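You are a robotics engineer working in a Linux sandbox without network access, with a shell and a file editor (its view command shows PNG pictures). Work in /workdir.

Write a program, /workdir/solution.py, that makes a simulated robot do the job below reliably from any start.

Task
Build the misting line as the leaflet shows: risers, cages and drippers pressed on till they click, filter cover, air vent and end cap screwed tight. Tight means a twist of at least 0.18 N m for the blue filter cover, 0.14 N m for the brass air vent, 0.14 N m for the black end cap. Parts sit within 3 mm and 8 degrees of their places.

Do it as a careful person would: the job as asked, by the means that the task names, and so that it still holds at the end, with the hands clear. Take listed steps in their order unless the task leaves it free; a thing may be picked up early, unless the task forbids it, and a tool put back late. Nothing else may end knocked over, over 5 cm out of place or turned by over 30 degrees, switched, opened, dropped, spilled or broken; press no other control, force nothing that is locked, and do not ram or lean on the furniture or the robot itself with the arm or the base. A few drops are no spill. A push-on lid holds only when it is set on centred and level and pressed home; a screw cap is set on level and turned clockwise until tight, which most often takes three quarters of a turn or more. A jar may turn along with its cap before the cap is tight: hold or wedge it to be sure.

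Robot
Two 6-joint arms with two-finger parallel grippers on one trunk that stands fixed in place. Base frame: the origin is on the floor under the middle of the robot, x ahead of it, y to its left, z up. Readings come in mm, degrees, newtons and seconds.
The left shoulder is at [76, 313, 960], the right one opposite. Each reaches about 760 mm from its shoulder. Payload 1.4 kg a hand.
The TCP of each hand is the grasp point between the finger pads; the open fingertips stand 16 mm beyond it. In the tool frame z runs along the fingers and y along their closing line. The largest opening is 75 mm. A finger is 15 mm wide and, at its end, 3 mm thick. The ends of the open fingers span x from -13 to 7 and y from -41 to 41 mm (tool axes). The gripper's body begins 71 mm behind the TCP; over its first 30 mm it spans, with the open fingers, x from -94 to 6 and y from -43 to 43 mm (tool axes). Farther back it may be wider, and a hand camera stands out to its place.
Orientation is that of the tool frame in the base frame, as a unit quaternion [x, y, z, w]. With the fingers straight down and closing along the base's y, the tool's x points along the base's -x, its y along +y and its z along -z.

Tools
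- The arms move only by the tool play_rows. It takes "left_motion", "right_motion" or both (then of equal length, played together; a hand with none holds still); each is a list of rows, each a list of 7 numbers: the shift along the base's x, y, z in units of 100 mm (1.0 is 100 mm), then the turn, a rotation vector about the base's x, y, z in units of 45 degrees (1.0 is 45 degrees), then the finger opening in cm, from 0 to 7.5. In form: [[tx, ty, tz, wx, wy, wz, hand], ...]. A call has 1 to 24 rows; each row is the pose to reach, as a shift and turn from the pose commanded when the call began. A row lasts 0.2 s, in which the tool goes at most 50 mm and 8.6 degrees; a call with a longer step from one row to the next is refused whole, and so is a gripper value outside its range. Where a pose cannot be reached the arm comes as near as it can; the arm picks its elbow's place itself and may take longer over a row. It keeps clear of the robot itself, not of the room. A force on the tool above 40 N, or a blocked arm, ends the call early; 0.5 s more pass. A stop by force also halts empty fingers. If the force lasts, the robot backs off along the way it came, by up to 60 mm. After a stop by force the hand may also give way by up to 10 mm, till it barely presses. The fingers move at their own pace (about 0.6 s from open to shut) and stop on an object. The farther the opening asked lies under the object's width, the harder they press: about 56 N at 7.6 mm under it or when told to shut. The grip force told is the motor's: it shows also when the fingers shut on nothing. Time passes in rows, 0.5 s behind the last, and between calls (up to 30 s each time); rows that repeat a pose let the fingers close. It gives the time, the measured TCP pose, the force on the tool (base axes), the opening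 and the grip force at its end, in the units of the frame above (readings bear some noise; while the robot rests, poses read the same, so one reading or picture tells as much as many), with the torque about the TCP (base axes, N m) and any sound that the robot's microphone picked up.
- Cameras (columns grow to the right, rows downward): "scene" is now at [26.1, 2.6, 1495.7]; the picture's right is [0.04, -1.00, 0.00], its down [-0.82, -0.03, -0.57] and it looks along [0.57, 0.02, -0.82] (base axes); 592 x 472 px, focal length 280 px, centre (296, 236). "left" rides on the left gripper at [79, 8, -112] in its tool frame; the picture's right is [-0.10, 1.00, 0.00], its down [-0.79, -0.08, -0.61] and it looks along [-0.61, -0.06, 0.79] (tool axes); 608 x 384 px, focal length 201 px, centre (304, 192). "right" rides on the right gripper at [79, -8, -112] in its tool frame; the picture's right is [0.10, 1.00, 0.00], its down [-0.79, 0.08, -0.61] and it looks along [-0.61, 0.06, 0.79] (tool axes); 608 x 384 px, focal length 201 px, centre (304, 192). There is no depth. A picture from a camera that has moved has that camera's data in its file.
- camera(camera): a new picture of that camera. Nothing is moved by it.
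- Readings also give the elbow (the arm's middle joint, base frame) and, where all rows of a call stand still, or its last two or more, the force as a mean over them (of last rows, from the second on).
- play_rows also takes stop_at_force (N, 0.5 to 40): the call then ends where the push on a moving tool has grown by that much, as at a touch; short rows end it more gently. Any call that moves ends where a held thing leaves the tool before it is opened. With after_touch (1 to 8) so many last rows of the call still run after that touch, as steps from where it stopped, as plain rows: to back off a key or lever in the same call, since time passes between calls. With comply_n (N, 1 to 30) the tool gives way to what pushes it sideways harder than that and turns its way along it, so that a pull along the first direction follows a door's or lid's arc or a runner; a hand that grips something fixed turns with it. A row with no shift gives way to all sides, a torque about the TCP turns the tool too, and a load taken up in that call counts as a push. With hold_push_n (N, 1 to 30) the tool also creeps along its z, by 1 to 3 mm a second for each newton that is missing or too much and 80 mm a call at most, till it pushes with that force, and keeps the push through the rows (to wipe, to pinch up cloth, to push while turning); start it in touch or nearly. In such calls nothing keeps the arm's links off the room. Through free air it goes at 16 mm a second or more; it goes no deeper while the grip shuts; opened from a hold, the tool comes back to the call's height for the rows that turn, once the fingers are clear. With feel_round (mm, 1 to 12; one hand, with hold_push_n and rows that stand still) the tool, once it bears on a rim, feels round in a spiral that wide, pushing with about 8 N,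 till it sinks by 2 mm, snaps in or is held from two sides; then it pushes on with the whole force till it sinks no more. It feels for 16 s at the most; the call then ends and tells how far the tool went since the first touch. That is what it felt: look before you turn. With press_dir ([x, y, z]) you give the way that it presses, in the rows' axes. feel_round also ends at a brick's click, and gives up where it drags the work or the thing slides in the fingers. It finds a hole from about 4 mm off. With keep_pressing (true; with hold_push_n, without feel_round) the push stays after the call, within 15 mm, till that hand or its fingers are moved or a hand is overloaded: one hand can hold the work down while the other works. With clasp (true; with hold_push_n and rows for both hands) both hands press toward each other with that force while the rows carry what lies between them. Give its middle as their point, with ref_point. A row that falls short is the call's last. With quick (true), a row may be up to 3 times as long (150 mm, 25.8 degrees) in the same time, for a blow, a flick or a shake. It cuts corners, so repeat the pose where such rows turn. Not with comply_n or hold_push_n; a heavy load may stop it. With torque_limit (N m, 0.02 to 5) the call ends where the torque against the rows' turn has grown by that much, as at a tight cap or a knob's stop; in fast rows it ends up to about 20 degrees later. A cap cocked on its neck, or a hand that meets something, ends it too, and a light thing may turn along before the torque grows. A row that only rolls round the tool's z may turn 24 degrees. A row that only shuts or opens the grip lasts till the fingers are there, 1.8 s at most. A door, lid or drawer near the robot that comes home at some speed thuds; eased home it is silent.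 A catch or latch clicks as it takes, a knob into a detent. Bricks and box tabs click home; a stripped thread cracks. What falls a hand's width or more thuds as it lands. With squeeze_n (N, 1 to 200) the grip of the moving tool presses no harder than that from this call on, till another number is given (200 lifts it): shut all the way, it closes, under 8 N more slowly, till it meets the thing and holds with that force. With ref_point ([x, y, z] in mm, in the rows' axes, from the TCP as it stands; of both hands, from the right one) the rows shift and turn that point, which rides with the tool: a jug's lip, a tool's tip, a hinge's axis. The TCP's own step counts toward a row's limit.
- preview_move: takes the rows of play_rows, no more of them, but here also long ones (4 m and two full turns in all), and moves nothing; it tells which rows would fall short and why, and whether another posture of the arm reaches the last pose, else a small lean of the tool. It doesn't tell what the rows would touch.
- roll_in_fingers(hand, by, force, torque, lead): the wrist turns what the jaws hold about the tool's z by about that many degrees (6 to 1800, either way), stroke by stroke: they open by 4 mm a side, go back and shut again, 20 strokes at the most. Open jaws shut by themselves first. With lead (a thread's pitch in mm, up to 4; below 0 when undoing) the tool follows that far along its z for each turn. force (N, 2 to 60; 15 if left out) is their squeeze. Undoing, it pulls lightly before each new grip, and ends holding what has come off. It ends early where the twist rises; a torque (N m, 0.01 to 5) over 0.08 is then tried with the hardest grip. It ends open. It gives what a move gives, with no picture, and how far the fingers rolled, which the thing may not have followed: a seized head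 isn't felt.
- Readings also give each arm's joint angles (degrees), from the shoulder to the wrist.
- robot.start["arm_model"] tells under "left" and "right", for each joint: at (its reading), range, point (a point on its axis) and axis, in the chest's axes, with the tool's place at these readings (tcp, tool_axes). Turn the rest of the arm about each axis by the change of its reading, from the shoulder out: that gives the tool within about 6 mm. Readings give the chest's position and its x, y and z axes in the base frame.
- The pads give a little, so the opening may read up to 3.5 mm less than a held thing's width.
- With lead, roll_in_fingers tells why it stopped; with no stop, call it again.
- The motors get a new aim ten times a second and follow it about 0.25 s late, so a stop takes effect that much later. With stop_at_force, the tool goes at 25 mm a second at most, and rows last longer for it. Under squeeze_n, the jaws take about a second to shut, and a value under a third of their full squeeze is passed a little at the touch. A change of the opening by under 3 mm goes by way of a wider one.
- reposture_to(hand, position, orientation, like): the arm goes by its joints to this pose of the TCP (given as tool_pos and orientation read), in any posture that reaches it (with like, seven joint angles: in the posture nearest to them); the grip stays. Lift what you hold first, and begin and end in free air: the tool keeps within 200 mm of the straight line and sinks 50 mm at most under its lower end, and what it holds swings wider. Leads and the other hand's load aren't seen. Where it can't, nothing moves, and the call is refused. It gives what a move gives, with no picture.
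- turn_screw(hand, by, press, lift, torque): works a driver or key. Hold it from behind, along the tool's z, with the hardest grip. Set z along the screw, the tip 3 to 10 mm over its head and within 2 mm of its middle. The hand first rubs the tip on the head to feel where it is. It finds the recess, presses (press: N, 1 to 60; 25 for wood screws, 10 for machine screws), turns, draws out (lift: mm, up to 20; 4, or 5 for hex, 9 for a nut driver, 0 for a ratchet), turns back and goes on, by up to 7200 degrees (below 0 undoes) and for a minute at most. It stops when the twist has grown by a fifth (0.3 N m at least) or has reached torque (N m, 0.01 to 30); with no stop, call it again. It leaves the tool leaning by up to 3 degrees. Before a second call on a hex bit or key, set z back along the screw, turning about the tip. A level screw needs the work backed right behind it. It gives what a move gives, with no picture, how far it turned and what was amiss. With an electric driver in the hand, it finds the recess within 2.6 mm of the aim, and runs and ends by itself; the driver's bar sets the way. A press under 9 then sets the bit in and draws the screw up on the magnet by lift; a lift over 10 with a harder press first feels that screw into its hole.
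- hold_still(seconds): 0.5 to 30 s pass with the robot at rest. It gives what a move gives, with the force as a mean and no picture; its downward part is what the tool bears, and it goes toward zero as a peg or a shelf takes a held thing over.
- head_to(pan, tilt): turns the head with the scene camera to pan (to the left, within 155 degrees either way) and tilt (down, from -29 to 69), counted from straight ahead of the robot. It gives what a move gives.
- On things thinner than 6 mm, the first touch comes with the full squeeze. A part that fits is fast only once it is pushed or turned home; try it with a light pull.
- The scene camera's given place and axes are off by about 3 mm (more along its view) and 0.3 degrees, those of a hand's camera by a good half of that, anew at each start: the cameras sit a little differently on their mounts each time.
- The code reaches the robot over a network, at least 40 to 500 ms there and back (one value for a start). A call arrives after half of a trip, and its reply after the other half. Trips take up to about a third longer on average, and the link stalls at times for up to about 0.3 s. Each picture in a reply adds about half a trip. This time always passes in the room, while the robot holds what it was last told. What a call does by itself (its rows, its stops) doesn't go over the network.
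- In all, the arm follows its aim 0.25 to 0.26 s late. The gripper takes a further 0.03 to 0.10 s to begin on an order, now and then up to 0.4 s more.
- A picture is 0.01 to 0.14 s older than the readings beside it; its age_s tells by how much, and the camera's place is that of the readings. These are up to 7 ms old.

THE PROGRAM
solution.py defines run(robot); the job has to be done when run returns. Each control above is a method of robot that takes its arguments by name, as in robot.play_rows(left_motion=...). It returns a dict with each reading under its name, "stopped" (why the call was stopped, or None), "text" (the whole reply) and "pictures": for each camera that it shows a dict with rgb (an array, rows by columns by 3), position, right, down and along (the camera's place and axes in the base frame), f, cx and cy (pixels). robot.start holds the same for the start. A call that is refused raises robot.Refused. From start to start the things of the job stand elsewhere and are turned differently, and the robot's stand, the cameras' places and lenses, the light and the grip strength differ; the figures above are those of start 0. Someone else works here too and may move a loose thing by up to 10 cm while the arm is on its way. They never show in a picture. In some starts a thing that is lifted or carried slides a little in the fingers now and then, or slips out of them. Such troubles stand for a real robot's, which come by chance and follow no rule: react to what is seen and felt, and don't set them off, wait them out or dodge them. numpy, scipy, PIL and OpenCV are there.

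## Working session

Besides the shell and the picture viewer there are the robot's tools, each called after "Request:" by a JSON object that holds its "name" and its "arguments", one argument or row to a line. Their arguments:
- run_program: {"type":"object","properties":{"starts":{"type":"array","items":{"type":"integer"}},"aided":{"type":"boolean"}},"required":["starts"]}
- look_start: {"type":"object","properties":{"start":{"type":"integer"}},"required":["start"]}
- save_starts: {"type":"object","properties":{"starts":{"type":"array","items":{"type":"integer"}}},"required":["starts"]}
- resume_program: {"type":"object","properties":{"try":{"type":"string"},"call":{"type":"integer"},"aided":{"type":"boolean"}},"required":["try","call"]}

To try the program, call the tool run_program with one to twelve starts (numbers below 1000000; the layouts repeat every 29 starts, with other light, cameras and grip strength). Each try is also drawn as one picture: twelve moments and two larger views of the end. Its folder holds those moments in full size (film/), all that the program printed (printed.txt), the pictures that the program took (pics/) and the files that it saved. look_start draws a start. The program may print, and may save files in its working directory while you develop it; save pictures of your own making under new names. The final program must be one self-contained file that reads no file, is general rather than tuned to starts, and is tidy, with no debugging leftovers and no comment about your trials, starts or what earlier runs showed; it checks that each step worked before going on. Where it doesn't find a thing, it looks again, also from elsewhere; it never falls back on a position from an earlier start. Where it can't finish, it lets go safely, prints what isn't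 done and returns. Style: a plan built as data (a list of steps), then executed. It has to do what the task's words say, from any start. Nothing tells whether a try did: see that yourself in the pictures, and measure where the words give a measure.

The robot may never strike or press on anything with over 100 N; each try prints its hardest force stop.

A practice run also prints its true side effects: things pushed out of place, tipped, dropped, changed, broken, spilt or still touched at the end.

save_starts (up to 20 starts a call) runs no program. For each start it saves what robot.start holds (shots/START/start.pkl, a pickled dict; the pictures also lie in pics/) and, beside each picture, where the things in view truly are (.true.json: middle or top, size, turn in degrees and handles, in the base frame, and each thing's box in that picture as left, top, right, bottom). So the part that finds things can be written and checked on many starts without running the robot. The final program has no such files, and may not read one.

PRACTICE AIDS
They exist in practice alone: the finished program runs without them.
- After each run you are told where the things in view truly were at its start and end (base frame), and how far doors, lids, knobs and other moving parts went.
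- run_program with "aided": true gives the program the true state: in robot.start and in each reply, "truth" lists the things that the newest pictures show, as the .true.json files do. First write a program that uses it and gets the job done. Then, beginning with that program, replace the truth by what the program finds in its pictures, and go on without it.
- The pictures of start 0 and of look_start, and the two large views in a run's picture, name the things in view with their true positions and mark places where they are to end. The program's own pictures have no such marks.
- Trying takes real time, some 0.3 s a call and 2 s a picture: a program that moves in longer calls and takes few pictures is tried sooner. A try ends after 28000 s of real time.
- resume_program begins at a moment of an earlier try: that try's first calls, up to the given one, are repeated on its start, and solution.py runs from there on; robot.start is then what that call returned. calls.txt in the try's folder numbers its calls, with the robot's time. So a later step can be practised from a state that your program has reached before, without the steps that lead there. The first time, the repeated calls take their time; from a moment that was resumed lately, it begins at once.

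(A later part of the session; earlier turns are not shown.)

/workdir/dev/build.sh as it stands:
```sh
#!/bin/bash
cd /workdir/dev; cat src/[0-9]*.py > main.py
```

```bash
cd /workdir/dev; cat src/8_job.py
```

```text
# ---------------------------------------------------------------- fitting

# One part to fit. Its socket is on the manifold, x from the filter, or on the part of an earlier step.
# The part's foot enters the socket at the height mouth and ends at the height seat.
Step = namedtuple("Step", "name kind host x mouth seat fastening twist", defaults=[0.0])
LAY, CLICK, SCREW = "lay", "click", "screw"
THREAD, PITCH = 6, 2        # how far a cap comes down while it is screwed on, in all and in a turn
TWIST_MARGIN = 0.3          # what the joints' friction may add to a torque reading
ATTEMPTS = 7
STROKE = np.radians(np.arange(-60, 61, 5))
SEARCH = np.mgrid[-4:4.1:0.2, -4:4.1:0.2].reshape(2, -1).T


class Fitter(Handler):
    """Carries out the steps."""

    def __init__(self, robot):
        super().__init__(robot)
        self.parts = {kind: self.world.of_kind(kind)[0] for kind in ("manifold", *PACKED)}

    def socket(self, step, height):
        return carry(self.parts[step.host].pose, [step.x, 0, height])

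    def placing(self, step, part):
        """The part's pose from its seat."""
        return pose((-step.x, 0, -step.seat)) @ inverse(self.parts[step.host].pose) @ part.pose

    def overhang(self, step):
        """How far the parts fitted before stand out of the socket."""
        mouth = self.socket(step, step.mouth)
        return max([0] + [part.pose[2, 3] + height_of(part.kind) - mouth[2] for part in self.world.bodies
                          if part.fitted and np.linalg.norm(part.pose[:2, 3] - mouth[:2]) < 10])

    def ending(self, step):
        def stance(arm, part, hold):
            rise = step.mouth - step.seat + self.overhang(step) + 26
            best = self.stance(arm, part, hold, self.socket(step, step.seat), PARTING, rise)
            if best and step.fastening == SCREW:
                low, high = self.stroke(arm, part, hold, step, best[1])
                return (best[0] + 2 / (high - low), best[1]) if high - low > 24 * DEG else None
            return best
        return stance

    def fetch(self, step):
        """Gets a part for the step into a hand, by way of the table where no hand reaches both places."""
        for arm in self.arms:
            if arm.load:
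                stance = abs(arm.load.local[1, 2]) < 0.1 and self.ending(step)(arm, arm.load, arm.load.local)
                if stance:
                    return arm, stance[1]
                self.put_back(arm)
        for _ in range(2):
            parts = self.stock(step.kind) or self.search(step.kind)
            way, spot = self.way(parts, self.ending(step)), None
            if way is None:
                way, spot = self.relay(parts, self.ending(step))
            note('way', arm=way.arm.side, cost=way.cost, angles=np.degrees([np.arccos(-way.hold[2, 2]), *way[4:]]), spot=spot)  # DEV
            self.pick(way)
            if spot is None:
                return way.arm, way.end
            self.set_down(way.arm, spot, way.end)
        raise Trouble(f"the {step.kind} can't be brought to its place")

    def put_back(self, arm):
        """Puts the held part into its holder, or on a free spot of the table."""
        part = arm.load
        note('put back', part=part)  # DEV
        if part.home:
            holder, (x, _, seat) = part.home[0], part.home[1][:3, 3]
            step = Step("", part.kind, holder.kind, x, height_of(holder.kind), seat, LAY)
            stance = self.ending(step)(arm, part, part.local)
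            if stance:
                self.insert(arm, step, stance[1])
                self.push_home(arm, step)
                self.open_on(arm, part)
                part.put(*part.home, IN_HOLE)
                return self.rise(arm, part)
        for spot in self.free_spots(part):
            stance = self.stance(arm, part, part.local, spot)
            if stance:
                return self.set_down(arm, spot, stance[1])
        raise Trouble(f"there is no place to put the {part.kind} down")

    def insert(self, arm, step, heading):
        """Brings the held part over its socket and into the mouth."""
        def target(height):
            return bringing(arm.load.local, self.socket(step, step.mouth) + UP * height, heading)

        clear, self.heard = self.overhang(step), ""
        self.travel(arm, target(clear + 24))
        self.inspect(arm)
        if clear:
            self.move(arm, target(clear + 9), 10)
            self.settle(arm, target(clear + 5), 1.0, 2.5)
        self.move(arm, target(8), 8)
        self.settle(arm, target(4.5), 1.2, 2.5, 3)
        chance, drift = np.exp(-0.5 * ((SEARCH @ rot(UP * heading)[:2, :2] / [1.2, 0.7]) ** 2).sum(1)), np.zeros(2)
        for count in range(14):
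            if count % 2 == 0:
                self.inspect(arm)
            self.dbg = self.socket(step, step.mouth)  # DEV
            aim = SEARCH[cv2.GaussianBlur(chance.reshape(41, 41), (0, 0), 2.5).argmax()] - drift
            landed = self.tap(arm, self.socket(step, step.mouth) + [*aim, 0], heading, min(step.mouth - step.seat, 6))
            if landed is None:
                return
            chance *= 1 - 0.7 * np.exp(-(np.linalg.norm(SEARCH - aim - landed, axis=1) / 0.7) ** 4)
            drift += (np.clip(landed, -2, 2) - drift) / min(count + 2, 4)
        self.move(arm, target(clear + 24), 10)
        if step.name:
            self.put_back(arm)
        raise Trouble(f"the {step.kind} doesn't go in")

    def tap(self, arm, mouth, heading, depth):
        """Touches the part down lightly. If it stays on the rim, lifts it again and tells where it landed."""
        def place():
            return arm.load.pose[:3, 3] - mouth

        landing = arm.angles(bringing(arm.load.local, mouth, heading), arm.here(), margin=0.1)
        if landing is None:
            raise Trouble("out of reach")
        self.settle(arm, lambda: arm.pose_at(arm.nodded(landing, np.clip(place()[2], 2.5, 5))), 0.45, 1.5, 4)
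        aim = place()  # DEV
        self.nod(arm, -place()[2] - 3.5)
        touched = place()
        if touched[2] > -0.55 * depth:
            self.push(arm, arm.nodded(arm.here(), -max(touched[2], 0)), 1.5)
        pressed = place()
        note('in' if pressed[2] < -0.55 * depth else 'rim', aim=aim, nod=touched, at=pressed, want=(mouth - self.dbg)[:2], force=arm.force, elbow=arm.q[2] / DEG)  # DEV
        if pressed[2] < -0.55 * depth:
            return None
        self.relax(arm)
        self.nod(arm, 4.5 - place()[2])
        return (0.7 * touched + 0.3 * pressed)[:2]

    def push_home(self, arm, step):
        """Presses the part straight down, a little harder each time, until it has clicked or is seen to be down."""
        part, rest = arm.load, THREAD * (step.fastening == SCREW)
        seated = bringing(part.local, self.socket(step, step.seat + rest), heading_of(arm.pose))
        self.follow(arm, arm.straight(arm.here(), raised(seated, 2), 5, 0.1), bearing=0.5)
        for force in (2, 4, 7, 10):
            self.push(arm, arm.angles(seated, arm.here(), margin=-1), force)
            if step.fastening != CLICK:
                self.look(arm)
            place = self.placing(step, part)[:3, 3] - UP * rest
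            note('push', n=force, at=place, force=arm.force, heard=self.heard, part=part)  # DEV
            down = np.hypot(*place[:2]) < 2.8 and place[2] < (4.5 if step.fastening == LAY else 2.8)
            if "snap" in self.heard if step.fastening == CLICK else down:
                return
            if force > 2 and (step.fastening != CLICK or place[2] > 6):
                break
        raise Trouble(f"the {step.kind} doesn't go home")

    def stroke(self, arm, cap, hold, step, heading):
        """The headings between which the hand can swing about a cap, with room and with its elbow bent."""
        free = [self.ease(arm, bringing(hold, self.socket(step, step.seat), heading + swing),
                          GRIPS[cap.kind][1] + PARTING, [cap], 12, 42 * DEG) is not None for swing in STROKE]
        middle = len(STROKE) // 2
        left, right = ((side + [False]).index(False) for side in (free[middle + 1:], free[middle - 1::-1]))
        return heading + STROKE[middle - right], heading + STROKE[middle + left]

    def swing(self, arm, cap, hold, end, speed, **options):
        """Swings the hand about a cap, to a heading; slowly where the elbow has far to go."""
        start, q = heading_of(arm.pose), arm.here()
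        for rows in abs(end - start) / speed / DEG * np.array([1, 1.4, 2]):
            path = arm.along(q, [bringing(hold, cap.pose[:3, 3], start + (end - start) * share) for share in eased(rows)])
            if path is None or np.abs(np.diff(path, axis=0))[:, 2].max() < 0.75 * speed * DEG:
                break
        return self.follow(arm, path and path + path[-1:] * 2, **options)

    def screw(self, arm, step, cap):
        """Turns a cap clockwise, stroke by stroke, until it is tight. The fingers begin and end open."""
        hold, turned = holding(cap.kind, np.arccos(-arm.pose[2, 2])), 0
        low, high = self.stroke(arm, cap, hold, step, heading_of(arm.pose))
        note('stroke', range=np.degrees([low, high]), tilt=np.arccos(-arm.pose[2, 2]) / DEG)  # DEV
        if high - low < 19 * DEG:
            raise Trouble(f"there is no room to turn the {cap.kind}")
        for count in range(int(1700 * DEG / (high - low + 0.1) * 1.3)):
            self.swing(arm, cap, hold, high, 7)
            if count < 2 or count % 4 == 0:
                self.look(arm)
            self.settle(arm, bringing(hold, cap.pose[:3, 3], high), 1.5, 2.5, 3)
            self.grip(arm, 0)
            if abs(arm.width + 1.4 - GRIPS[cap.kind][1]) > 3:
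                self.open_on(arm, cap)
                raise Trouble(f"the grip on the {cap.kind} is wrong")
            start, tight = heading_of(arm.pose), False
            while not tight and heading_of(arm.pose) > low + 12 * DEG:
                if not self.swing(arm, cap, hold, low + 3 * DEG, 5, lead=0, bearing=1.5,
                                  torque_limit=0.3 if turned > 800 * DEG else 0.45)["stopped"]:
                    break
                tight = self.tighten(arm, step, cap, low)
            turn = start - heading_of(arm.pose)
            turned += turn
            note('turn', turned=turned / DEG, part=cap, at=self.placing(step, cap)[:3, 3], off=carry(arm.pose, PINCH) - carry(cap.pose, UP * GRIPS[cap.kind][0]), torque=arm.torque, force=arm.force, w=arm.width)  # DEV
            cap.local = raised(cap.local, -min(PITCH * turn / (2 * np.pi), max(self.placing(step, cap)[2, 3], 0)))
            cap.loosen(spread(0, 0.3, 0))
            self.open_on(arm, cap)
            if tight:
                return
        raise Trouble(f"the {cap.kind} doesn't get tight")

    def tighten(self, arm, step, cap, low):
        """Turns on by small steps. Tells whether the twist has risen well above what is asked."""
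        for count in range(10):
            if heading_of(arm.pose) < low or count > 3 and arm.torque[2] < 0.15:
                break
            nudge = gap(arm.pose, swung(arm.pose, cap.pose[:3, 3], -2.5 * DEG))
            self.send(arm, [nudge / 2] + [nudge] * 4)
            note('tighten', heading=heading_of(arm.pose) / DEG, torque=arm.torque, heard=self.heard)  # DEV
            if arm.torque[2] > step.twist + TWIST_MARGIN:
                return True
        return False

    def begun(self, step):
        """The Way to a cap that an earlier attempt has left on its thread, or None."""
        caps = [cap for cap in self.stock(step.kind) if step.fastening == SCREW and not cap.held
                and np.linalg.norm(self.placing(step, cap)[:3, 3] - UP * THREAD / 2) < THREAD]
        return self.way(caps, self.ending(step)) if caps else None

    def fit(self, step):
        host, seat, way = self.parts[step.host], pose((step.x, 0, step.seat)), self.begun(step)
        if way:
            arm, part = way.arm, way.part
            self.approach(way)
        else:
            arm, heading = self.fetch(step)
            part = arm.load
            self.insert(arm, step, heading)
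            self.push_home(arm, step)
            self.open_on(arm, part)
            part.put(host, raised(seat, THREAD), spread(0.3, 0.7, 1), spread(0.5, 1.5, 2))
        if step.fastening == SCREW:
            self.screw(arm, step, part)
        part.put(host, seat, spread(0.4, 1, 1.5), spread(2, 5, 5))
        if step.fastening == CLICK:
            self.accept(step, part)
        self.rise(arm, part)
        note('left', part=part, at=self.placing(step, part)[:3, 3], lean=np.degrees(self.placing(step, part)[:2, 2]))  # DEV
        if not part.fitted:
            self.confirm(arm, step, part)

    def accept(self, step, part):
        part.fitted, self.parts[step.name] = True, part
        seat = part.local if step.fastening == LAY else pose((step.x, 0, step.seat))
        part.put(part.parent, seat, spread(0.3, 0.3, 0.7))

    def confirm(self, arm, step, part):
        """Makes sure by sight that a part which has been let go sits in its place."""
        for again in (True, False):
            place = self.placing(step, part)
            if (part.score or 0) > 0.33 and np.linalg.norm(place[:3, 3]) < 3 and place[2, 2] > np.cos(8 * DEG):
                return self.accept(step, part)
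            if again:
                self.rise(arm, part)
        if part.missed():
            part.lose()
        raise Trouble(f"the {step.kind} doesn't sit in its place")

    def recover(self):
        """After a trouble: notes what has been lost and lifts the hands clear."""
        for arm in self.arms:
            if arm.load and arm.width < GRIPS[arm.load.kind][1] / 2:
                note('LOST', part=arm.load, at=arm.load.pose[:3, 3], heard=self.heard)  # DEV
                arm.load.lose()
                arm.load = None
            if self.world.room(carry(arm.pose, arm.points()), [arm.load]).min() < 20:
                self.relax(arm)
                if not arm.load and arm.opening == 0:
                    self.grip(arm, max(arm.width + PARTING, 20))
                floor = carry(arm.pose, arm.points())[:, 2].min() + 40
                self.follow(arm, self.lifted(arm, arm.here(), arm.points(), floor))
                self.recognise(self.look(arm))

    def carry_out(self, step):
        """Tries a step until it has worked, or too often. Tells whether it is done."""
        for attempt in range(ATTEMPTS):
            try:
                if attempt:
                    self.recover()
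                if not self.surveyed:
                    self.survey()
                if step.name not in self.parts:
                    self.fit(step)
                return True
            except Trouble as trouble:
                print(f"{step.name}: {trouble}")
                note('trouble', step=step.name, what=str(trouble), heard=self.heard)  # DEV
        return False

    def leave(self):
        """Puts down what the hands still hold, and takes them clear of everything."""
        for arm in self.arms:
            for last in (False, False, True):
                try:
                    if arm.load and last:
                        self.open_on(arm, arm.load)
                    self.recover()
                    if arm.load:
                        self.put_back(arm)
                    self.park(arm)
                    break
                except Trouble as trouble:
                    print(f"{arm.side} hand: {trouble}")


COLOURS = {"green": GREEN_PORT, "yellow": YELLOW_PORT, "blue": BLUE_PORT}
PLAN = [
    Step("seal", "seal", "manifold", FILTER, 72, 55.5, LAY),
    Step("screen", "screen", "manifold", FILTER, 72, 55, LAY),
    Step("cover", "cover", "manifold", FILTER, 72, 60, SCREW, 0.18),
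    Step("end cap", "end cap", "manifold", END, 64, 52, SCREW, 0.14),
    Step("vent", "vent", "manifold", VENT, 63, 51.5, SCREW, 0.14),
    *[Step(f"dripper {n + 1}", "dripper", "manifold", x, 62, 48.5, CLICK) for n, x in enumerate(RED_PORTS)],
    *[Step(f"{colour} riser", f"{colour} riser", "manifold", x, 62, 48.5, CLICK) for colour, x in COLOURS.items()],
    *[Step(f"{colour} nozzle", "nozzle", f"{colour} riser", 0, 87.8, 78.3, LAY) for colour in COLOURS],
    *[Step(f"{colour} spinner", "spinner", f"{colour} nozzle", 0, 28.1, 20, LAY) for colour in COLOURS],
    *[Step(f"{colour} cage", "cage", f"{colour} riser", 0, 87.8, 78.3, CLICK) for colour in COLOURS],
]


def run(robot):
    fitter = Fitter(robot)
    left = list(itertools.dropwhile(fitter.carry_out, PLAN))
    fitter.leave()
    print("Not done: " + ", ".join(step.name for step in left) if left else "The misting line is built.")
```

```bash
cd /workdir/dev; ./build.sh; cat par.sh; cat dry.py | head -60; cat summ.py; time ./par.sh dry.py 12 13 14 16 2>&1 | tail -60
```

```text
#!/bin/bash
# par.sh script a..b : runs the script on even and odd arguments in parallel
s=$1; shift; a=(); b=(); i=0
for x in "$@"; do if (( i++ % 2 )); then b+=($x); else a+=($x); fi; done
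OMP_NUM_THREADS=1 python3 $s "${a[@]}" > /workdir/tmp/o1 2>&1 &
OMP_NUM_THREADS=1 python3 $s "${b[@]}" > /workdir/tmp/o2 2>&1; wait; cat /workdir/tmp/o1 /workdir/tmp/o2
"""kinematic dry run of the plan on offline worlds"""
import sys; sys.path.insert(0,'/workdir/dev')
from harness import *
from main import *
ELB=[]
class Dry(Fitter):
    def setq(s,arm,q): arm.q=q; arm.reading=arm.chain.forward(q)[0]; arm.refresh()
    def follow(s,arm,path,opening=None,lead=0,bearing=0,**o):
        if path is None: raise Trouble('out of reach')
        if opening is not None: arm.width=arm.opening=opening
        for q in path:
            pts=carry(arm.pose_at(q),hand_points(round(arm.width))); r=s.world.room(pts,[arm.load,s.cur]).min()
            s.least=min(s.least,r); s.wide=(min(s.wide[0],pts[pts[:,2]<TABLE+150,1].min(initial=0)),max(s.wide[1],pts[pts[:,2]<TABLE+150,1].max(initial=0)))
        s.setq(arm,path[-1]); return {'stopped':None}
    def look(s,arm=None):
        for b in s.world.bodies: b.score=.8
    def recognise(s,v): pass
    def relax(s,arm): pass
    def settle(s,arm,t,*a,**k): s.move(arm,t() if callable(t) else t)
    def grip(s,arm,o,sq=None): arm.opening=o; arm.width=o or GRIPS[s.cur.kind][1]-1.4
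    def push(s,arm,q,f): s.setq(arm,q); s.heard='snap'
    def pick(s,way):
        s.cur=way.part; s.txt+=f' {way.arm.side[0]}{np.arccos(-way.hold[2,2])/DEG:.0f}{"c"*int(abs(way.hold[1,2])>.1)}'; 
        for h,at in((way.start,way.part.pose[:3,3]),(way.end,s.socket(s.step,0))):
            d=(h-way.arm.chain.heading(at))/DEG; s.txt+=f'{d:+.0f}' if abs(d)>1 else '.'
        if way.cost>1: s.txt+=f'${way.cost:.1f}'
        Fitter.pick(s,way); ELB.append(way.arm.q[2]/DEG)
    def open_on(s,arm,p): ELB.append(arm.q[2]/DEG); Fitter.open_on(s,arm,p)
    def screw(s,arm,step,cap):
        lo,hi=s.stroke(arm,cap,holding(cap.kind,np.arccos(-arm.pose[2,2])),step,heading_of(arm.pose)); s.txt+=f'<{(hi-lo)/DEG:.0f}>'
def load(k):
    g=pickle.load(open(f'/workdir/tmp/worlds/{k}.pkl','rb')); g.__class__=Dry; w=g.world; g.parts={'manifold':w.line}; g.heard=''
    for b in w.bodies: b.pieces=SHAPES[b.kind]; b.home=None
    rng=np.random.default_rng(k)
    for kind,c,sd in (('cover',(660,340),(50,30)),('vent',(420,170),(25,30)),('end cap',(410,-90),(20,30)),('spinner',(410,40),(25,40)),('cage',(500,-250),(80,30))):
        for b in w.of_kind(kind):
            if b.known and kind=='end cap' and b.pose[0,3]>600: b.local=None
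            while not b.known:
                p=np.r_[rng.normal(c,sd),TABLE]
                if w.room(p[None]+[0,0,5],floor=False)[0]>29.9 and w.room(p[None]+[[20,0,5],[-20,0,5],[0,20,5],[0,-20,5]],floor=False).min()>20: b.put(None,pose(p),STANDING)
    if not w.bodies[1].known: w.bodies[1].put(None,w.line.pose@pose((170,210,0)),STANDING)
    return g
if __name__=='__main__':
  for k in map(int,sys.argv[1:]):
    g=load(k); out=[]; t0=time.time(); g.wide=(0,0); g.cur=None; g.least=30; slow=0
    for a in g.arms: g.park(a)
    for step in PLAN:
        g.step=step; g.txt=''; g.least=30; t1=time.time()
        try: g.fit(step)
        except Trouble as e:
            g.txt+=f' !!{e}!!'
            for a in g.arms:
                if a.load: a.load=None
                g.setq(a,a.angles(pose((320,420 if a.side=='left' else -420,1010),tool_axes(0,25*DEG))))
            p=next(b for b in g.world.of_kind(step.kind) if not b.fitted); p.put(g.parts[step.host],pose((step.x,0,step.seat)),STANDING); p.fitted=True; g.parts[step.name]=p
        slow=max(slow,time.time()-t1)
        if any(c in g.txt for c in '!$<') or g.txt.count(' ')>1 or g.least<-1.5: out.append(step.name+g.txt+(f' room {g.least:.1f}' if g.least<-1.5 else ''))
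    print(k,f'{time.time()-t0:.0f}s/{slow:.0f}',np.round(g.wide),'elb',np.sort(ELB[-38:])[[0,3,10,19]].round(),' | '.join(out),flush=True)
"""summ.py NNN : one line for each try of a batch"""
import sys,glob,re
for d in sorted(glob.glob(f'/workdir/runs/{sys.argv[1]}_*'),key=lambda d:int(d.split('start')[1])):
    try: L=open(d+'/log.txt').read().split('\n')
    except OSError: continue
    out=[]; 
    for l in L:
        if l.startswith('## ') and not l.startswith('## end state'): nm=l[3:].split(' state')[0]; out.append([''.join(w[0] if i==0 and len(nm.split())>1 and w!='dripper' else w[:3] for i,w in enumerate(nm.split())),0,[]])
        elif ' rim ' in l: out[-1][1]+=1
        elif ' trouble ' in l: out[-1][2].append(l.split(']')[0].strip()+'] '+l.split('what=')[1].replace('the ','')[:48])
        elif ' LOST ' in l: out[-1][2].append('LOST')
        elif 'Error' in l or 'main.Trouble' in l: out and out[-1][2].append(l[:80])
    end=[l for l in L if l.startswith('##')][-1:] 
    print(d.split('/')[-1],len(out),'|',' '.join(f'{n}'+(f'*{r}' if r else '')+(str(t).replace("'",'') if t else '') for n,r,t in out if r or t),'|',end and end[0][3:])
12 18s/4 [-409.  356.] elb [62. 66. 71. 84.] cover l35..<120> | end cap r35..<120> | vent r55..$1.6<80>
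14 23s/3 [-388.  409.] elb [36. 63. 69. 73.] cover l55-12.$1.7<120> | end cap r45..$1.1<120> | vent l40.+25$2.7<45>
13 23s/3 [-344.  411.] elb [31. 64. 69. 75.] cover l55-25.$2.0<120> | end cap r45..$1.1<120> | vent l40.+25$2.5<50>
16 26s/3 [-382.  421.] elb [57. 65. 71. 87.] cover l45..$1.1<120> | end cap r45..$1.1<120> | vent l50.+12$2.0<65>
real	0m49.280s
user	1m30.075s
sys	0m0.103s
```

Request:
{"name": "run_program", "arguments": {
  "starts": [4,15,12,13,14,16,17,18,20,21,23,24]
}}

```text
start 4: the program ran to its end; ended at 2313 s after 1221 calls; force stops 0; side effects: none; picture: runs/027_start4/film.png
truly, at the start (base frame, mm): orange nozzle middle [509.0, -102.0, 768.0], turned -98.0 degrees; white spinner middle [450.0, 137.0, 745.0], turned -96.0 degrees; orange nozzle middle [503.0, -145.0, 768.0], turned -98.0 degrees; white spinner middle [439.0, 43.0, 745.0], turned -66.0 degrees; orange nozzle middle [496.0, -188.0, 768.0], turned -98.0 degrees; white spinner middle [450.0, -17.0, 745.0], turned -79.0 degrees; filter screen middle [570.0, 262.0, 775.0], turned -77.0 degrees; rubber seal middle [505.0, 277.0, 758.0], turned -95.0 degrees; green riser middle [499.0, 100.0, 790.0], turned -90.0 degrees; grey cage middle [403.0, -243.0, 761.0], turned -95.0 degrees; yellow riser middle [500.0, 190.0, 790.0], turned -90.0 degrees; grey cage middle [455.0, -270.0, 761.0], turned -130.0 degrees; blue riser middle [499.0, 145.0, 790.0], turned -90.0 degrees; grey cage middle [784.0, -182.0, 761.0], turned -62.0 degrees; red dripper middle [499.0, 55.0, 764.0], turned -90.0 degrees; red dripper middle [499.0, 10.0, 764.0], turned -90.0 degrees
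truly, at the end (base frame, mm): orange nozzle middle [626.0, -20.0, 881.0], turned -97.0 degrees; white spinner middle [626.0, -20.0, 892.0], turned -118.0 degrees; orange nozzle middle [625.0, 100.0, 881.0], turned -73.0 degrees; white spinner middle [625.0, 40.0, 892.0], turned -59.0 degrees; orange nozzle middle [626.0, 40.0, 881.0], turned -77.0 degrees; white spinner middle [625.0, 100.0, 892.0], turned -59.0 degrees; rubber seal middle [625.0, 230.0, 797.0], turned -99.0 degrees; green riser middle [625.0, 100.0, 833.0], turned -87.0 degrees; grey cage middle [625.0, 100.0, 888.0], turned -55.0 degrees; yellow riser middle [625.0, 40.0, 833.0], turned -101.0 degrees; grey cage middle [625.0, 40.0, 888.0], turned -102.0 degrees; blue riser middle [625.0, -20.0, 833.0], turned -111.0 degrees; grey cage middle [625.0, -20.0, 888.0], turned -50.0 degrees; red dripper middle [625.0, -115.0, 807.0], turned -124.0 degrees; red dripper middle [625.0, -73.0, 807.0], turned -103.0 degrees; blue filter cover middle [625.0, 230.0, 839.0], turned -107.0 degrees
cover: the cover isn't where it was

start 15: the program ran to its end; ended at 2301 s after 1260 calls; force stops 0; side effects: none; picture: runs/027_start15/film.png
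truly, at the start (base frame, mm): orange nozzle middle [530.0, -120.0, 768.0], turned -93.0 degrees; white spinner middle [458.0, 18.0, 745.0], turned -75.0 degrees; orange nozzle middle [528.0, -163.0, 768.0], turned -93.0 degrees; white spinner middle [398.0, 23.0, 745.0], turned -83.0 degrees; orange nozzle middle [525.0, -206.0, 768.0], turned -93.0 degrees; white spinner middle [395.0, 76.0, 745.0], turned -70.0 degrees; filter screen middle [498.0, 313.0, 775.0], turned -68.0 degrees; rubber seal middle [499.0, 248.0, 758.0], turned -100.0 degrees; green riser middle [513.0, 80.0, 790.0], turned -86.0 degrees; grey cage middle [444.0, -187.0, 761.0], turned -116.0 degrees; yellow riser middle [507.0, 170.0, 790.0], turned -86.0 degrees; grey cage middle [519.0, -289.0, 761.0], turned -71.0 degrees; blue riser middle [510.0, 125.0, 790.0], turned -86.0 degrees; grey cage middle [787.0, -171.0, 761.0], turned -117.0 degrees; red dripper middle [516.0, 35.0, 764.0], turned -86.0 degrees; red dripper middle [520.0, -10.0, 764.0], turned -86.0 degrees
truly, at the end (base frame, mm): orange nozzle middle [626.0, 99.0, 881.0], turned -71.0 degrees; white spinner middle [626.0, -20.0, 892.0], turned -87.0 degrees; orange nozzle middle [625.0, 39.0, 881.0], turned -70.0 degrees; white spinner middle [626.0, 99.0, 892.0], turned -63.0 degrees; orange nozzle middle [625.0, -20.0, 881.0], turned -78.0 degrees; white spinner middle [625.0, 39.0, 892.0], turned -61.0 degrees; rubber seal middle [626.0, 229.0, 797.0], turned -107.0 degrees; green riser middle [625.0, 100.0, 833.0], turned -80.0 degrees; grey cage middle [625.0, 100.0, 888.0], turned -83.0 degrees; yellow riser middle [625.0, 40.0, 833.0], turned -103.0 degrees; grey cage middle [625.0, 40.0, 888.0], turned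 -42.0 degrees; blue riser middle [625.0, -20.0, 833.0], turned -102.0 degrees; grey cage middle [787.0, -165.0, 755.0], turned -148.0 degrees; red dripper middle [625.0, -115.0, 807.0], turned -117.0 degrees; red dripper middle [625.0, -73.0, 807.0], turned -97.0 degrees; blue filter cover middle [625.0, 230.0, 839.0], turned -118.0 degrees
yellow spinner: the spinner doesn't go in
blue cage: the grip on the cage is wrong
blue cage: the cage isn't where it was
blue cage: no way to bring a cage to its place
blue cage: no way to bring a cage to its place
blue cage: no way to bring a cage to its place
blue cage: no way to bring a cage to its place
blue cage: no way to bring a cage to its place
NOT DONE blue cage

start 12: the program ran to its end; ended at 1847 s after 922 calls; force stops 0; side effects: none; picture: runs/027_start12/film.png
truly, at the start (base frame, mm): orange nozzle middle [440.0, -168.0, 768.0], turned -60.0 degrees; white spinner middle [344.0, 41.0, 745.0], turned -62.0 degrees; orange nozzle middle [461.0, -205.0, 768.0], turned -60.0 degrees; white spinner middle [359.0, 4.0, 745.0], turned -65.0 degrees; orange nozzle middle [483.0, -242.0, 768.0], turned -60.0 degrees; white spinner middle [422.0, -70.0, 745.0], turned -110.0 degrees; filter screen middle [437.0, 282.0, 775.0], turned -84.0 degrees; rubber seal middle [395.0, 113.0, 758.0], turned -109.0 degrees; green riser middle [491.0, 39.0, 790.0], turned -81.0 degrees; grey cage middle [350.0, -223.0, 761.0], turned -62.0 degrees; yellow riser middle [477.0, 128.0, 790.0], turned -81.0 degrees; grey cage middle [451.0, -344.0, 761.0], turned -97.0 degrees; blue riser middle [484.0, 83.0, 790.0], turned -81.0 degrees; grey cage middle [560.0, -329.0, 761.0], turned -89.0 degrees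; red dripper middle [498.0, -6.0, 764.0], turned -81.0 degrees; red dripper middle [505.0, -50.0, 764.0], turned -81.0 degrees
truly, at the end (base frame, mm): orange nozzle middle [576.0, 50.0, 881.0], turned -35.0 degrees; white spinner middle [576.0, -70.0, 892.0], turned -87.0 degrees; orange nozzle middle [576.0, -11.0, 881.0], turned -42.0 degrees; white spinner middle [576.0, -11.0, 892.0], turned -52.0 degrees; orange nozzle middle [575.0, -70.0, 881.0], turned -45.0 degrees; white spinner middle [576.0, 51.0, 892.0], turned -90.0 degrees; rubber seal middle [574.0, 180.0, 797.0], turned -93.0 degrees; green riser middle [575.0, 50.0, 833.0], turned -75.0 degrees; grey cage middle [575.0, 50.0, 888.0], turned -27.0 degrees; yellow riser middle [575.0, -10.0, 833.0], turned -90.0 degrees; grey cage middle [575.0, -10.0, 888.0], turned -62.0 degrees; blue riser middle [575.0, -70.0, 833.0], turned -99.0 degrees; grey cage middle [575.0, -70.0, 888.0], turned -61.0 degrees; red dripper middle [575.0, -165.0, 807.0], turned -156.0 degrees; red dripper middle [575.0, -123.0, 807.0], turned -91.0 degrees; blue filter cover middle [575.0, 180.0, 839.0], turned -90.0 degrees

start 13: the program ran to its end; ended at 1994 s after 1112 calls; force stops 0; side effects: none; picture: runs/027_start13/film.png
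truly, at the start (base frame, mm): orange nozzle middle [497.0, -86.0, 768.0], turned -56.0 degrees; white spinner middle [380.0, 65.0, 745.0], turned -73.0 degrees; orange nozzle middle [521.0, -122.0, 768.0], turned -56.0 degrees; white spinner middle [430.0, 102.0, 745.0], turned -86.0 degrees; orange nozzle middle [545.0, -158.0, 768.0], turned -56.0 degrees; white spinner middle [428.0, -29.0, 745.0], turned -69.0 degrees; filter screen middle [534.0, 362.0, 775.0], turned -89.0 degrees; rubber seal middle [486.0, 278.0, 758.0], turned -83.0 degrees; green riser middle [503.0, 85.0, 790.0], turned -104.0 degrees; grey cage middle [503.0, -288.0, 761.0], turned -82.0 degrees; yellow riser middle [524.0, 172.0, 790.0], turned -104.0 degrees; grey cage middle [722.0, -277.0, 761.0], turned -125.0 degrees; blue riser middle [514.0, 129.0, 790.0], turned -104.0 degrees; grey cage middle [579.0, -229.0, 761.0], turned -89.0 degrees; red dripper middle [492.0, 41.0, 764.0], turned -104.0 degrees; red dripper middle [481.0, -2.0, 764.0], turned -104.0 degrees
truly, at the end (base frame, mm): orange nozzle middle [626.0, 40.0, 881.0], turned -40.0 degrees; white spinner middle [626.0, 100.0, 892.0], turned -57.0 degrees; orange nozzle middle [625.0, 100.0, 881.0], turned -35.0 degrees; orange nozzle middle [626.0, -20.0, 881.0], turned -49.0 degrees; white spinner middle [626.0, 40.0, 892.0], turned -55.0 degrees; rubber seal middle [624.0, 230.0, 797.0], turned -87.0 degrees; green riser middle [625.0, 100.0, 833.0], turned -98.0 degrees; grey cage middle [625.0, 100.0, 888.0], turned -48.0 degrees; yellow riser middle [625.0, 40.0, 833.0], turned -114.0 degrees; grey cage middle [625.0, -20.0, 888.0], turned -100.0 degrees; blue riser middle [625.0, -20.0, 833.0], turned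 -119.0 degrees; grey cage middle [625.0, 40.0, 888.0], turned -66.0 degrees; red dripper middle [625.0, -115.0, 807.0], turned -136.0 degrees; red dripper middle [625.0, -73.0, 807.0], turned -117.0 degrees; blue filter cover middle [625.0, 230.0, 839.0], turned -147.0 degrees; brass air vent middle [625.0, 158.0, 814.0], turned -71.0 degrees

start 14: the program ran to its end; ended at 2144 s after 1100 calls; force stops 0; side effects: none; picture: runs/027_start14/film.png
truly, at the start (base frame, mm): orange nozzle middle [502.0, -125.0, 768.0], turned -58.0 degrees; white spinner middle [446.0, 89.0, 745.0], turned -88.0 degrees; orange nozzle middle [525.0, -161.0, 768.0], turned -58.0 degrees; white spinner middle [408.0, 37.0, 745.0], turned -121.0 degrees; orange nozzle middle [548.0, -198.0, 768.0], turned -58.0 degrees; white spinner middle [423.0, -7.0, 745.0], turned -74.0 degrees; filter screen middle [463.0, 361.0, 775.0], turned -108.0 degrees; rubber seal middle [461.0, 276.0, 758.0], turned -121.0 degrees; green riser middle [517.0, 72.0, 790.0], turned -97.0 degrees; grey cage middle [432.0, -268.0, 761.0], turned -120.0 degrees; yellow riser middle [527.0, 161.0, 790.0], turned -97.0 degrees; grey cage middle [558.0, -292.0, 761.0], turned -62.0 degrees; blue riser middle [522.0, 116.0, 790.0], turned -97.0 degrees; grey cage middle [613.0, -274.0, 761.0], turned -69.0 degrees; red dripper middle [512.0, 27.0, 764.0], turned -97.0 degrees; red dripper middle [506.0, -18.0, 764.0], turned -97.0 degrees
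truly, at the end (base frame, mm): orange nozzle middle [626.0, 100.0, 881.0], turned -34.0 degrees; white spinner middle [626.0, -20.0, 892.0], turned -106.0 degrees; orange nozzle middle [625.0, 40.0, 881.0], turned -35.0 degrees; white spinner middle [626.0, 40.0, 892.0], turned -106.0 degrees; orange nozzle middle [626.0, -20.0, 881.0], turned -35.0 degrees; white spinner middle [626.0, 100.0, 892.0], turned -54.0 degrees; rubber seal middle [625.0, 230.0, 797.0], turned -126.0 degrees; green riser middle [625.0, 100.0, 833.0], turned -91.0 degrees; grey cage middle [625.0, 100.0, 888.0], turned -82.0 degrees; yellow riser middle [625.0, 40.0, 833.0], turned -99.0 degrees; grey cage middle [625.0, 40.0, 888.0], turned -31.0 degrees; blue riser middle [625.0, -20.0, 833.0], turned -106.0 degrees; grey cage middle [625.0, -20.0, 888.0], turned -45.0 degrees; red dripper middle [625.0, -115.0, 807.0], turned -122.0 degrees; red dripper middle [625.0, -73.0, 807.0], turned -107.0 degrees; blue filter cover middle [625.0, 230.0, 839.0], turned -109.0 degrees

start 16: the program ran to its end; ended at 2233 s after 1130 calls; force stops 0; side effects: none; picture: runs/027_start16/film.png
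truly, at the start (base frame, mm): orange nozzle middle [526.0, -102.0, 768.0], turned -88.0 degrees; white spinner middle [391.0, 30.0, 745.0], turned -75.0 degrees; orange nozzle middle [528.0, -145.0, 768.0], turned -88.0 degrees; white spinner middle [410.0, 87.0, 745.0], turned -64.0 degrees; orange nozzle middle [530.0, -188.0, 768.0], turned -88.0 degrees; white spinner middle [456.0, 44.0, 745.0], turned -77.0 degrees; filter screen middle [506.0, 335.0, 775.0], turned -80.0 degrees; rubber seal middle [543.0, 249.0, 758.0], turned -92.0 degrees; green riser middle [527.0, 88.0, 790.0], turned -96.0 degrees; grey cage middle [478.0, -248.0, 761.0], turned -117.0 degrees; yellow riser middle [536.0, 178.0, 790.0], turned -96.0 degrees; grey cage middle [535.0, -283.0, 761.0], turned -87.0 degrees; blue riser middle [532.0, 133.0, 790.0], turned -96.0 degrees; grey cage middle [690.0, -219.0, 761.0], turned -68.0 degrees; red dripper middle [523.0, 43.0, 764.0], turned -96.0 degrees; red dripper middle [518.0, -2.0, 764.0], turned -96.0 degrees
truly, at the end (base frame, mm): orange nozzle middle [626.0, 100.0, 881.0], turned -66.0 degrees; white spinner middle [625.0, 100.0, 892.0], turned -53.0 degrees; orange nozzle middle [625.0, 40.0, 881.0], turned -65.0 degrees; white spinner middle [626.0, -19.0, 892.0], turned -84.0 degrees; orange nozzle middle [625.0, -20.0, 881.0], turned -73.0 degrees; white spinner middle [626.0, 40.0, 892.0], turned -67.0 degrees; rubber seal middle [625.0, 230.0, 797.0], turned -38.0 degrees; green riser middle [625.0, 100.0, 833.0], turned -93.0 degrees; grey cage middle [625.0, 100.0, 888.0], turned -82.0 degrees; yellow riser middle [625.0, 40.0, 833.0], turned -107.0 degrees; grey cage middle [625.0, 40.0, 888.0], turned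 -58.0 degrees; blue riser middle [625.0, -20.0, 833.0], turned -115.0 degrees; grey cage middle [625.0, -20.0, 888.0], turned -73.0 degrees; red dripper middle [625.0, -115.0, 807.0], turned -121.0 degrees; red dripper middle [625.0, -73.0, 807.0], turned -106.0 degrees; blue filter cover middle [625.0, 230.0, 839.0], turned -128.0 degrees
blue riser: the grip on the blue riser is wrong

start 17: the program ran to its end; ended at 2277 s after 1157 calls; force stops 0; side effects: none; picture: runs/027_start17/film.png
truly, at the start (base frame, mm): orange nozzle middle [500.0, -108.0, 768.0], turned -87.0 degrees; white spinner middle [394.0, 100.0, 745.0], turned -93.0 degrees; orange nozzle middle [502.0, -151.0, 768.0], turned -87.0 degrees; white spinner middle [426.0, 24.0, 745.0], turned -72.0 degrees; orange nozzle middle [505.0, -194.0, 768.0], turned -87.0 degrees; white spinner middle [403.0, -69.0, 745.0], turned -72.0 degrees; filter screen middle [604.0, 378.0, 775.0], turned -72.0 degrees; rubber seal middle [464.0, 287.0, 758.0], turned -96.0 degrees; green riser middle [523.0, 86.0, 790.0], turned -99.0 degrees; grey cage middle [415.0, -194.0, 761.0], turned -96.0 degrees; yellow riser middle [538.0, 175.0, 790.0], turned -99.0 degrees; grey cage middle [550.0, -268.0, 761.0], turned -116.0 degrees; blue riser middle [530.0, 130.0, 790.0], turned -99.0 degrees; grey cage middle [676.0, -283.0, 761.0], turned -96.0 degrees; red dripper middle [516.0, 41.0, 764.0], turned -99.0 degrees; red dripper middle [509.0, -3.0, 764.0], turned -99.0 degrees
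truly, at the end (base frame, mm): orange nozzle middle [625.0, 100.0, 881.0], turned -63.0 degrees; white spinner middle [626.0, 41.0, 892.0], turned -87.0 degrees; orange nozzle middle [626.0, 40.0, 881.0], turned -65.0 degrees; white spinner middle [626.0, -20.0, 892.0], turned -86.0 degrees; orange nozzle middle [625.0, -20.0, 881.0], turned -73.0 degrees; white spinner middle [625.0, 100.0, 892.0], turned -45.0 degrees; rubber seal middle [624.0, 230.0, 797.0], turned -101.0 degrees; green riser middle [625.0, 100.0, 833.0], turned -95.0 degrees; grey cage middle [625.0, 100.0, 888.0], turned -61.0 degrees; yellow riser middle [625.0, 40.0, 833.0], turned -102.0 degrees; grey cage middle [625.0, 40.0, 888.0], turned -89.0 degrees; blue riser middle [625.0, -20.0, 833.0], turned -118.0 degrees; grey cage middle [625.0, -20.0, 888.0], turned -72.0 degrees; red dripper middle [625.0, -115.0, 807.0], turned -120.0 degrees; red dripper middle [625.0, -73.0, 807.0], turned -111.0 degrees; blue filter cover middle [625.0, 230.0, 839.0], turned -122.0 degrees
yellow riser: the grip on the yellow riser is wrong
blue riser: the grip on the blue riser is wrong

start 18: the program ran to its end; ended at 2081 s after 1098 calls; force stops 0; side effects: none; picture: runs/027_start18/film.png
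truly, at the start (base frame, mm): orange nozzle middle [499.0, -85.0, 768.0], turned -57.0 degrees; white spinner middle [463.0, 79.0, 745.0], turned -59.0 degrees; orange nozzle middle [522.0, -121.0, 768.0], turned -57.0 degrees; white spinner middle [462.0, -17.0, 745.0], turned -108.0 degrees; orange nozzle middle [546.0, -157.0, 768.0], turned -57.0 degrees; white spinner middle [398.0, -16.0, 745.0], turned -111.0 degrees; filter screen middle [545.0, 369.0, 775.0], turned -58.0 degrees; rubber seal middle [519.0, 277.0, 758.0], turned -103.0 degrees; green riser middle [537.0, 100.0, 790.0], turned -100.0 degrees; grey cage middle [472.0, -257.0, 761.0], turned -51.0 degrees; yellow riser middle [552.0, 188.0, 790.0], turned -100.0 degrees; grey cage middle [585.0, -248.0, 761.0], turned -77.0 degrees; blue riser middle [545.0, 144.0, 790.0], turned -100.0 degrees; grey cage middle [672.0, -226.0, 761.0], turned -68.0 degrees; red dripper middle [530.0, 55.0, 764.0], turned -100.0 degrees; red dripper middle [522.0, 11.0, 764.0], turned -100.0 degrees
truly, at the end (base frame, mm): orange nozzle middle [625.0, 40.0, 881.0], turned -38.0 degrees; white spinner middle [626.0, -20.0, 892.0], turned -77.0 degrees; orange nozzle middle [626.0, 100.0, 881.0], turned -36.0 degrees; white spinner middle [626.0, 40.0, 892.0], turned -94.0 degrees; orange nozzle middle [626.0, -20.0, 881.0], turned -46.0 degrees; white spinner middle [626.0, 99.0, 892.0], turned -88.0 degrees; rubber seal middle [624.0, 229.0, 797.0], turned -107.0 degrees; green riser middle [625.0, 100.0, 833.0], turned -96.0 degrees; grey cage middle [625.0, 100.0, 888.0], turned -16.0 degrees; yellow riser middle [625.0, 40.0, 833.0], turned -111.0 degrees; grey cage middle [625.0, 40.0, 888.0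], turned -51.0 degrees; blue riser middle [625.0, -20.0, 833.0], turned -115.0 degrees; grey cage middle [625.0, -20.0, 888.0], turned -61.0 degrees; red dripper middle [625.0, -115.0, 807.0], turned -126.0 degrees; red dripper middle [625.0, -73.0, 807.0], turned -111.0 degrees; blue filter cover middle [625.0, 230.0, 839.0], turned -104.0 degrees

start 20: the program ran to its end; ended at 2438 s after 1088 calls; force stops 0; side effects: none; picture: runs/027_start20/film.png
truly, at the start (base frame, mm): orange nozzle middle [512.0, -107.0, 768.0], turned -97.0 degrees; white spinner middle [553.0, -8.0, 745.0], turned -72.0 degrees; orange nozzle middle [507.0, -150.0, 768.0], turned -97.0 degrees; white spinner middle [383.0, 79.0, 745.0], turned -84.0 degrees; orange nozzle middle [502.0, -192.0, 768.0], turned -97.0 degrees; white spinner middle [410.0, -88.0, 745.0], turned -116.0 degrees; filter screen middle [493.0, 331.0, 775.0], turned -77.0 degrees; rubber seal middle [467.0, 254.0, 758.0], turned -107.0 degrees; green riser middle [495.0, 79.0, 790.0], turned -95.0 degrees; grey cage middle [435.0, -250.0, 761.0], turned -120.0 degrees; yellow riser middle [503.0, 168.0, 790.0], turned -95.0 degrees; grey cage middle [595.0, -238.0, 761.0], turned -97.0 degrees; blue riser middle [499.0, 123.0, 790.0], turned -95.0 degrees; grey cage middle [662.0, -239.0, 761.0], turned -88.0 degrees; red dripper middle [491.0, 34.0, 764.0], turned -95.0 degrees; red dripper middle [487.0, -11.0, 764.0], turned -95.0 degrees
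truly, at the end (base frame, mm): orange nozzle middle [625.0, 100.0, 881.0], turned -77.0 degrees; white spinner middle [625.0, -20.0, 892.0], turned -77.0 degrees; orange nozzle middle [626.0, 40.0, 881.0], turned -76.0 degrees; white spinner middle [625.0, 41.0, 892.0], turned -73.0 degrees; orange nozzle middle [626.0, -20.0, 881.0], turned -85.0 degrees; white spinner middle [626.0, 101.0, 892.0], turned -89.0 degrees; rubber seal middle [625.0, 229.0, 797.0], turned -108.0 degrees; green riser middle [625.0, 100.0, 833.0], turned -89.0 degrees; grey cage middle [625.0, 100.0, 888.0], turned -82.0 degrees; yellow riser middle [625.0, 40.0, 833.0], turned -103.0 degrees; grey cage middle [625.0, 40.0, 888.0], turned -71.0 degrees; blue riser middle [625.0, -20.0, 833.0], turned -112.0 degrees; grey cage middle [625.0, -20.0, 888.0], turned -73.0 degrees; red dripper middle [625.0, -115.0, 807.0], turned -121.0 degrees; red dripper middle [625.0, -73.0, 807.0], turned -105.0 degrees; blue filter cover middle [625.0, 230.0, 839.0], turned -123.0 degrees

start 21: the program ran to its end; ended at 1667 s after 943 calls; force stops 0; side effects: none; picture: runs/027_start21/film.png
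truly, at the start (base frame, mm): orange nozzle middle [457.0, -129.0, 768.0], turned -95.0 degrees; white spinner middle [346.0, 91.0, 745.0], turned -115.0 degrees; orange nozzle middle [453.0, -171.0, 768.0], turned -95.0 degrees; white spinner middle [377.0, 9.0, 745.0], turned -68.0 degrees; orange nozzle middle [449.0, -214.0, 768.0], turned -95.0 degrees; white spinner middle [331.0, -65.0, 745.0], turned -111.0 degrees; filter screen middle [369.0, 263.0, 775.0], turned -119.0 degrees; rubber seal middle [439.0, 222.0, 758.0], turned -89.0 degrees; green riser middle [480.0, 45.0, 790.0], turned -80.0 degrees; grey cage middle [358.0, -216.0, 761.0], turned -126.0 degrees; yellow riser middle [463.0, 133.0, 790.0], turned -80.0 degrees; grey cage middle [644.0, -230.0, 761.0], turned -60.0 degrees; blue riser middle [472.0, 89.0, 790.0], turned -80.0 degrees; grey cage middle [553.0, -329.0, 761.0], turned -95.0 degrees; red dripper middle [488.0, 0.0, 764.0], turned -80.0 degrees; red dripper middle [496.0, -44.0, 764.0], turned -80.0 degrees
truly, at the end (base frame, mm): orange nozzle middle [575.0, 49.0, 881.0], turned -74.0 degrees; white spinner middle [575.0, -71.0, 892.0], turned -146.0 degrees; orange nozzle middle [575.0, -70.0, 881.0], turned -92.0 degrees; white spinner middle [575.0, -10.0, 892.0], turned -82.0 degrees; orange nozzle middle [575.0, -10.0, 881.0], turned -79.0 degrees; white spinner middle [576.0, 49.0, 892.0], turned -84.0 degrees; rubber seal middle [574.0, 180.0, 797.0], turned -90.0 degrees; green riser middle [575.0, 50.0, 833.0], turned -74.0 degrees; grey cage middle [575.0, 50.0, 888.0], turned -92.0 degrees; yellow riser middle [575.0, -10.0, 833.0], turned -97.0 degrees; grey cage middle [575.0, -70.0, 888.0], turned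 -42.0 degrees; blue riser middle [575.0, -70.0, 833.0], turned -99.0 degrees; grey cage middle [575.0, -10.0, 888.0], turned -63.0 degrees; red dripper middle [575.0, -165.0, 807.0], turned -155.0 degrees; red dripper middle [575.0, -123.0, 807.0], turned -90.0 degrees; blue filter cover middle [575.0, 180.0, 839.0], turned -119.0 degrees

start 23: the program ran to its end; ended at 2314 s after 1150 calls; force stops 0; side effects: none; picture: runs/027_start23/film.png
truly, at the start (base frame, mm): orange nozzle middle [517.0, -62.0, 768.0], turned -105.0 degrees; white spinner middle [444.0, 110.0, 745.0], turned -106.0 degrees; orange nozzle middle [506.0, -104.0, 768.0], turned -105.0 degrees; white spinner middle [425.0, 48.0, 745.0], turned -89.0 degrees; orange nozzle middle [495.0, -145.0, 768.0], turned -105.0 degrees; white spinner middle [442.0, -24.0, 745.0], turned -89.0 degrees; filter screen middle [555.0, 304.0, 775.0], turned -104.0 degrees; rubber seal middle [413.0, 195.0, 758.0], turned -123.0 degrees; green riser middle [536.0, 97.0, 790.0], turned -96.0 degrees; grey cage middle [477.0, -299.0, 761.0], turned -65.0 degrees; yellow riser middle [546.0, 186.0, 790.0], turned -96.0 degrees; blue riser middle [541.0, 141.0, 790.0], turned -96.0 degrees; grey cage middle [641.0, -280.0, 761.0], turned -57.0 degrees; red dripper middle [532.0, 52.0, 764.0], turned -96.0 degrees; red dripper middle [527.0, 7.0, 764.0], turned -96.0 degrees; blue filter cover middle [689.0, 313.0, 779.0], turned -88.0 degrees
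truly, at the end (base frame, mm): orange nozzle middle [625.0, -20.0, 881.0], turned -104.0 degrees; orange nozzle middle [625.0, 40.0, 881.0], turned -87.0 degrees; white spinner middle [625.0, 40.0, 892.0], turned -79.0 degrees; orange nozzle middle [625.0, 100.0, 881.0], turned -71.0 degrees; white spinner middle [626.0, 100.0, 892.0], turned -60.0 degrees; rubber seal middle [624.0, 230.0, 797.0], turned -114.0 degrees; green riser middle [625.0, 100.0, 833.0], turned -94.0 degrees; grey cage middle [625.0, 100.0, 888.0], turned -29.0 degrees; yellow riser middle [625.0, 40.0, 833.0], turned -109.0 degrees; grey cage middle [625.0, 40.0, 888.0], turned -24.0 degrees; blue riser middle [625.0, -20.0, 833.0], turned -116.0 degrees; grey cage middle [625.0, -20.0, 888.0], turned -33.0 degrees; red dripper middle [625.0, -115.0, 807.0], turned -122.0 degrees; red dripper middle [625.0, -73.0, 807.0], turned -107.0 degrees; blue filter cover middle [625.0, 230.0, 839.0], turned -97.0 degrees; brass air vent middle [625.0, 158.0, 814.0], turned -66.0 degrees
blue riser: the grip on the blue riser is wrong

start 24: the program ran to its end; ended at 2272 s after 1170 calls; force stops 0; side effects: none; picture: runs/027_start24/film.png
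truly, at the start (base frame, mm): orange nozzle middle [519.0, -89.0, 768.0], turned -102.0 degrees; white spinner middle [392.0, 44.0, 745.0], turned -99.0 degrees; orange nozzle middle [510.0, -132.0, 768.0], turned -102.0 degrees; white spinner middle [383.0, 89.0, 745.0], turned -78.0 degrees; orange nozzle middle [501.0, -174.0, 768.0], turned -102.0 degrees; white spinner middle [554.0, 47.0, 745.0], turned -68.0 degrees; filter screen middle [574.0, 309.0, 775.0], turned -118.0 degrees; rubber seal middle [505.0, 249.0, 758.0], turned -108.0 degrees; green riser middle [500.0, 75.0, 790.0], turned -89.0 degrees; grey cage middle [471.0, -240.0, 761.0], turned -94.0 degrees; yellow riser middle [498.0, 165.0, 790.0], turned -89.0 degrees; grey cage middle [540.0, -240.0, 761.0], turned -123.0 degrees; blue riser middle [499.0, 120.0, 790.0], turned -89.0 degrees; grey cage middle [675.0, -285.0, 761.0], turned -105.0 degrees; red dripper middle [502.0, 30.0, 764.0], turned -89.0 degrees; red dripper middle [503.0, -15.0, 764.0], turned -89.0 degrees
truly, at the end (base frame, mm): orange nozzle middle [625.0, -21.0, 881.0], turned -100.0 degrees; white spinner middle [626.0, 100.0, 892.0], turned -91.0 degrees; orange nozzle middle [626.0, 100.0, 881.0], turned -77.0 degrees; white spinner middle [625.0, -21.0, 892.0], turned -73.0 degrees; orange nozzle middle [626.0, 40.0, 881.0], turned -87.0 degrees; white spinner middle [625.0, 41.0, 892.0], turned -79.0 degrees; rubber seal middle [624.0, 230.0, 797.0], turned -109.0 degrees; green riser middle [625.0, 100.0, 833.0], turned -81.0 degrees; grey cage middle [625.0, 100.0, 888.0], turned -58.0 degrees; yellow riser middle [625.0, 40.0, 833.0], turned -98.0 degrees; grey cage middle [625.0, 40.0, 888.0],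 turned -99.0 degrees; blue riser middle [625.0, -20.0, 833.0], turned -96.0 degrees; grey cage middle [625.0, -20.0, 888.0], turned -79.0 degrees; red dripper middle [625.0, -115.0, 807.0], turned -121.0 degrees; red dripper middle [625.0, -73.0, 807.0], turned -101.0 degrees; blue filter cover middle [625.0, 230.0, 839.0], turned -105.0 degrees
green spinner: the spinner isn't where it was
green spinner: the spinner isn't where it was
blue spinner: the spinner isn't where it was
```

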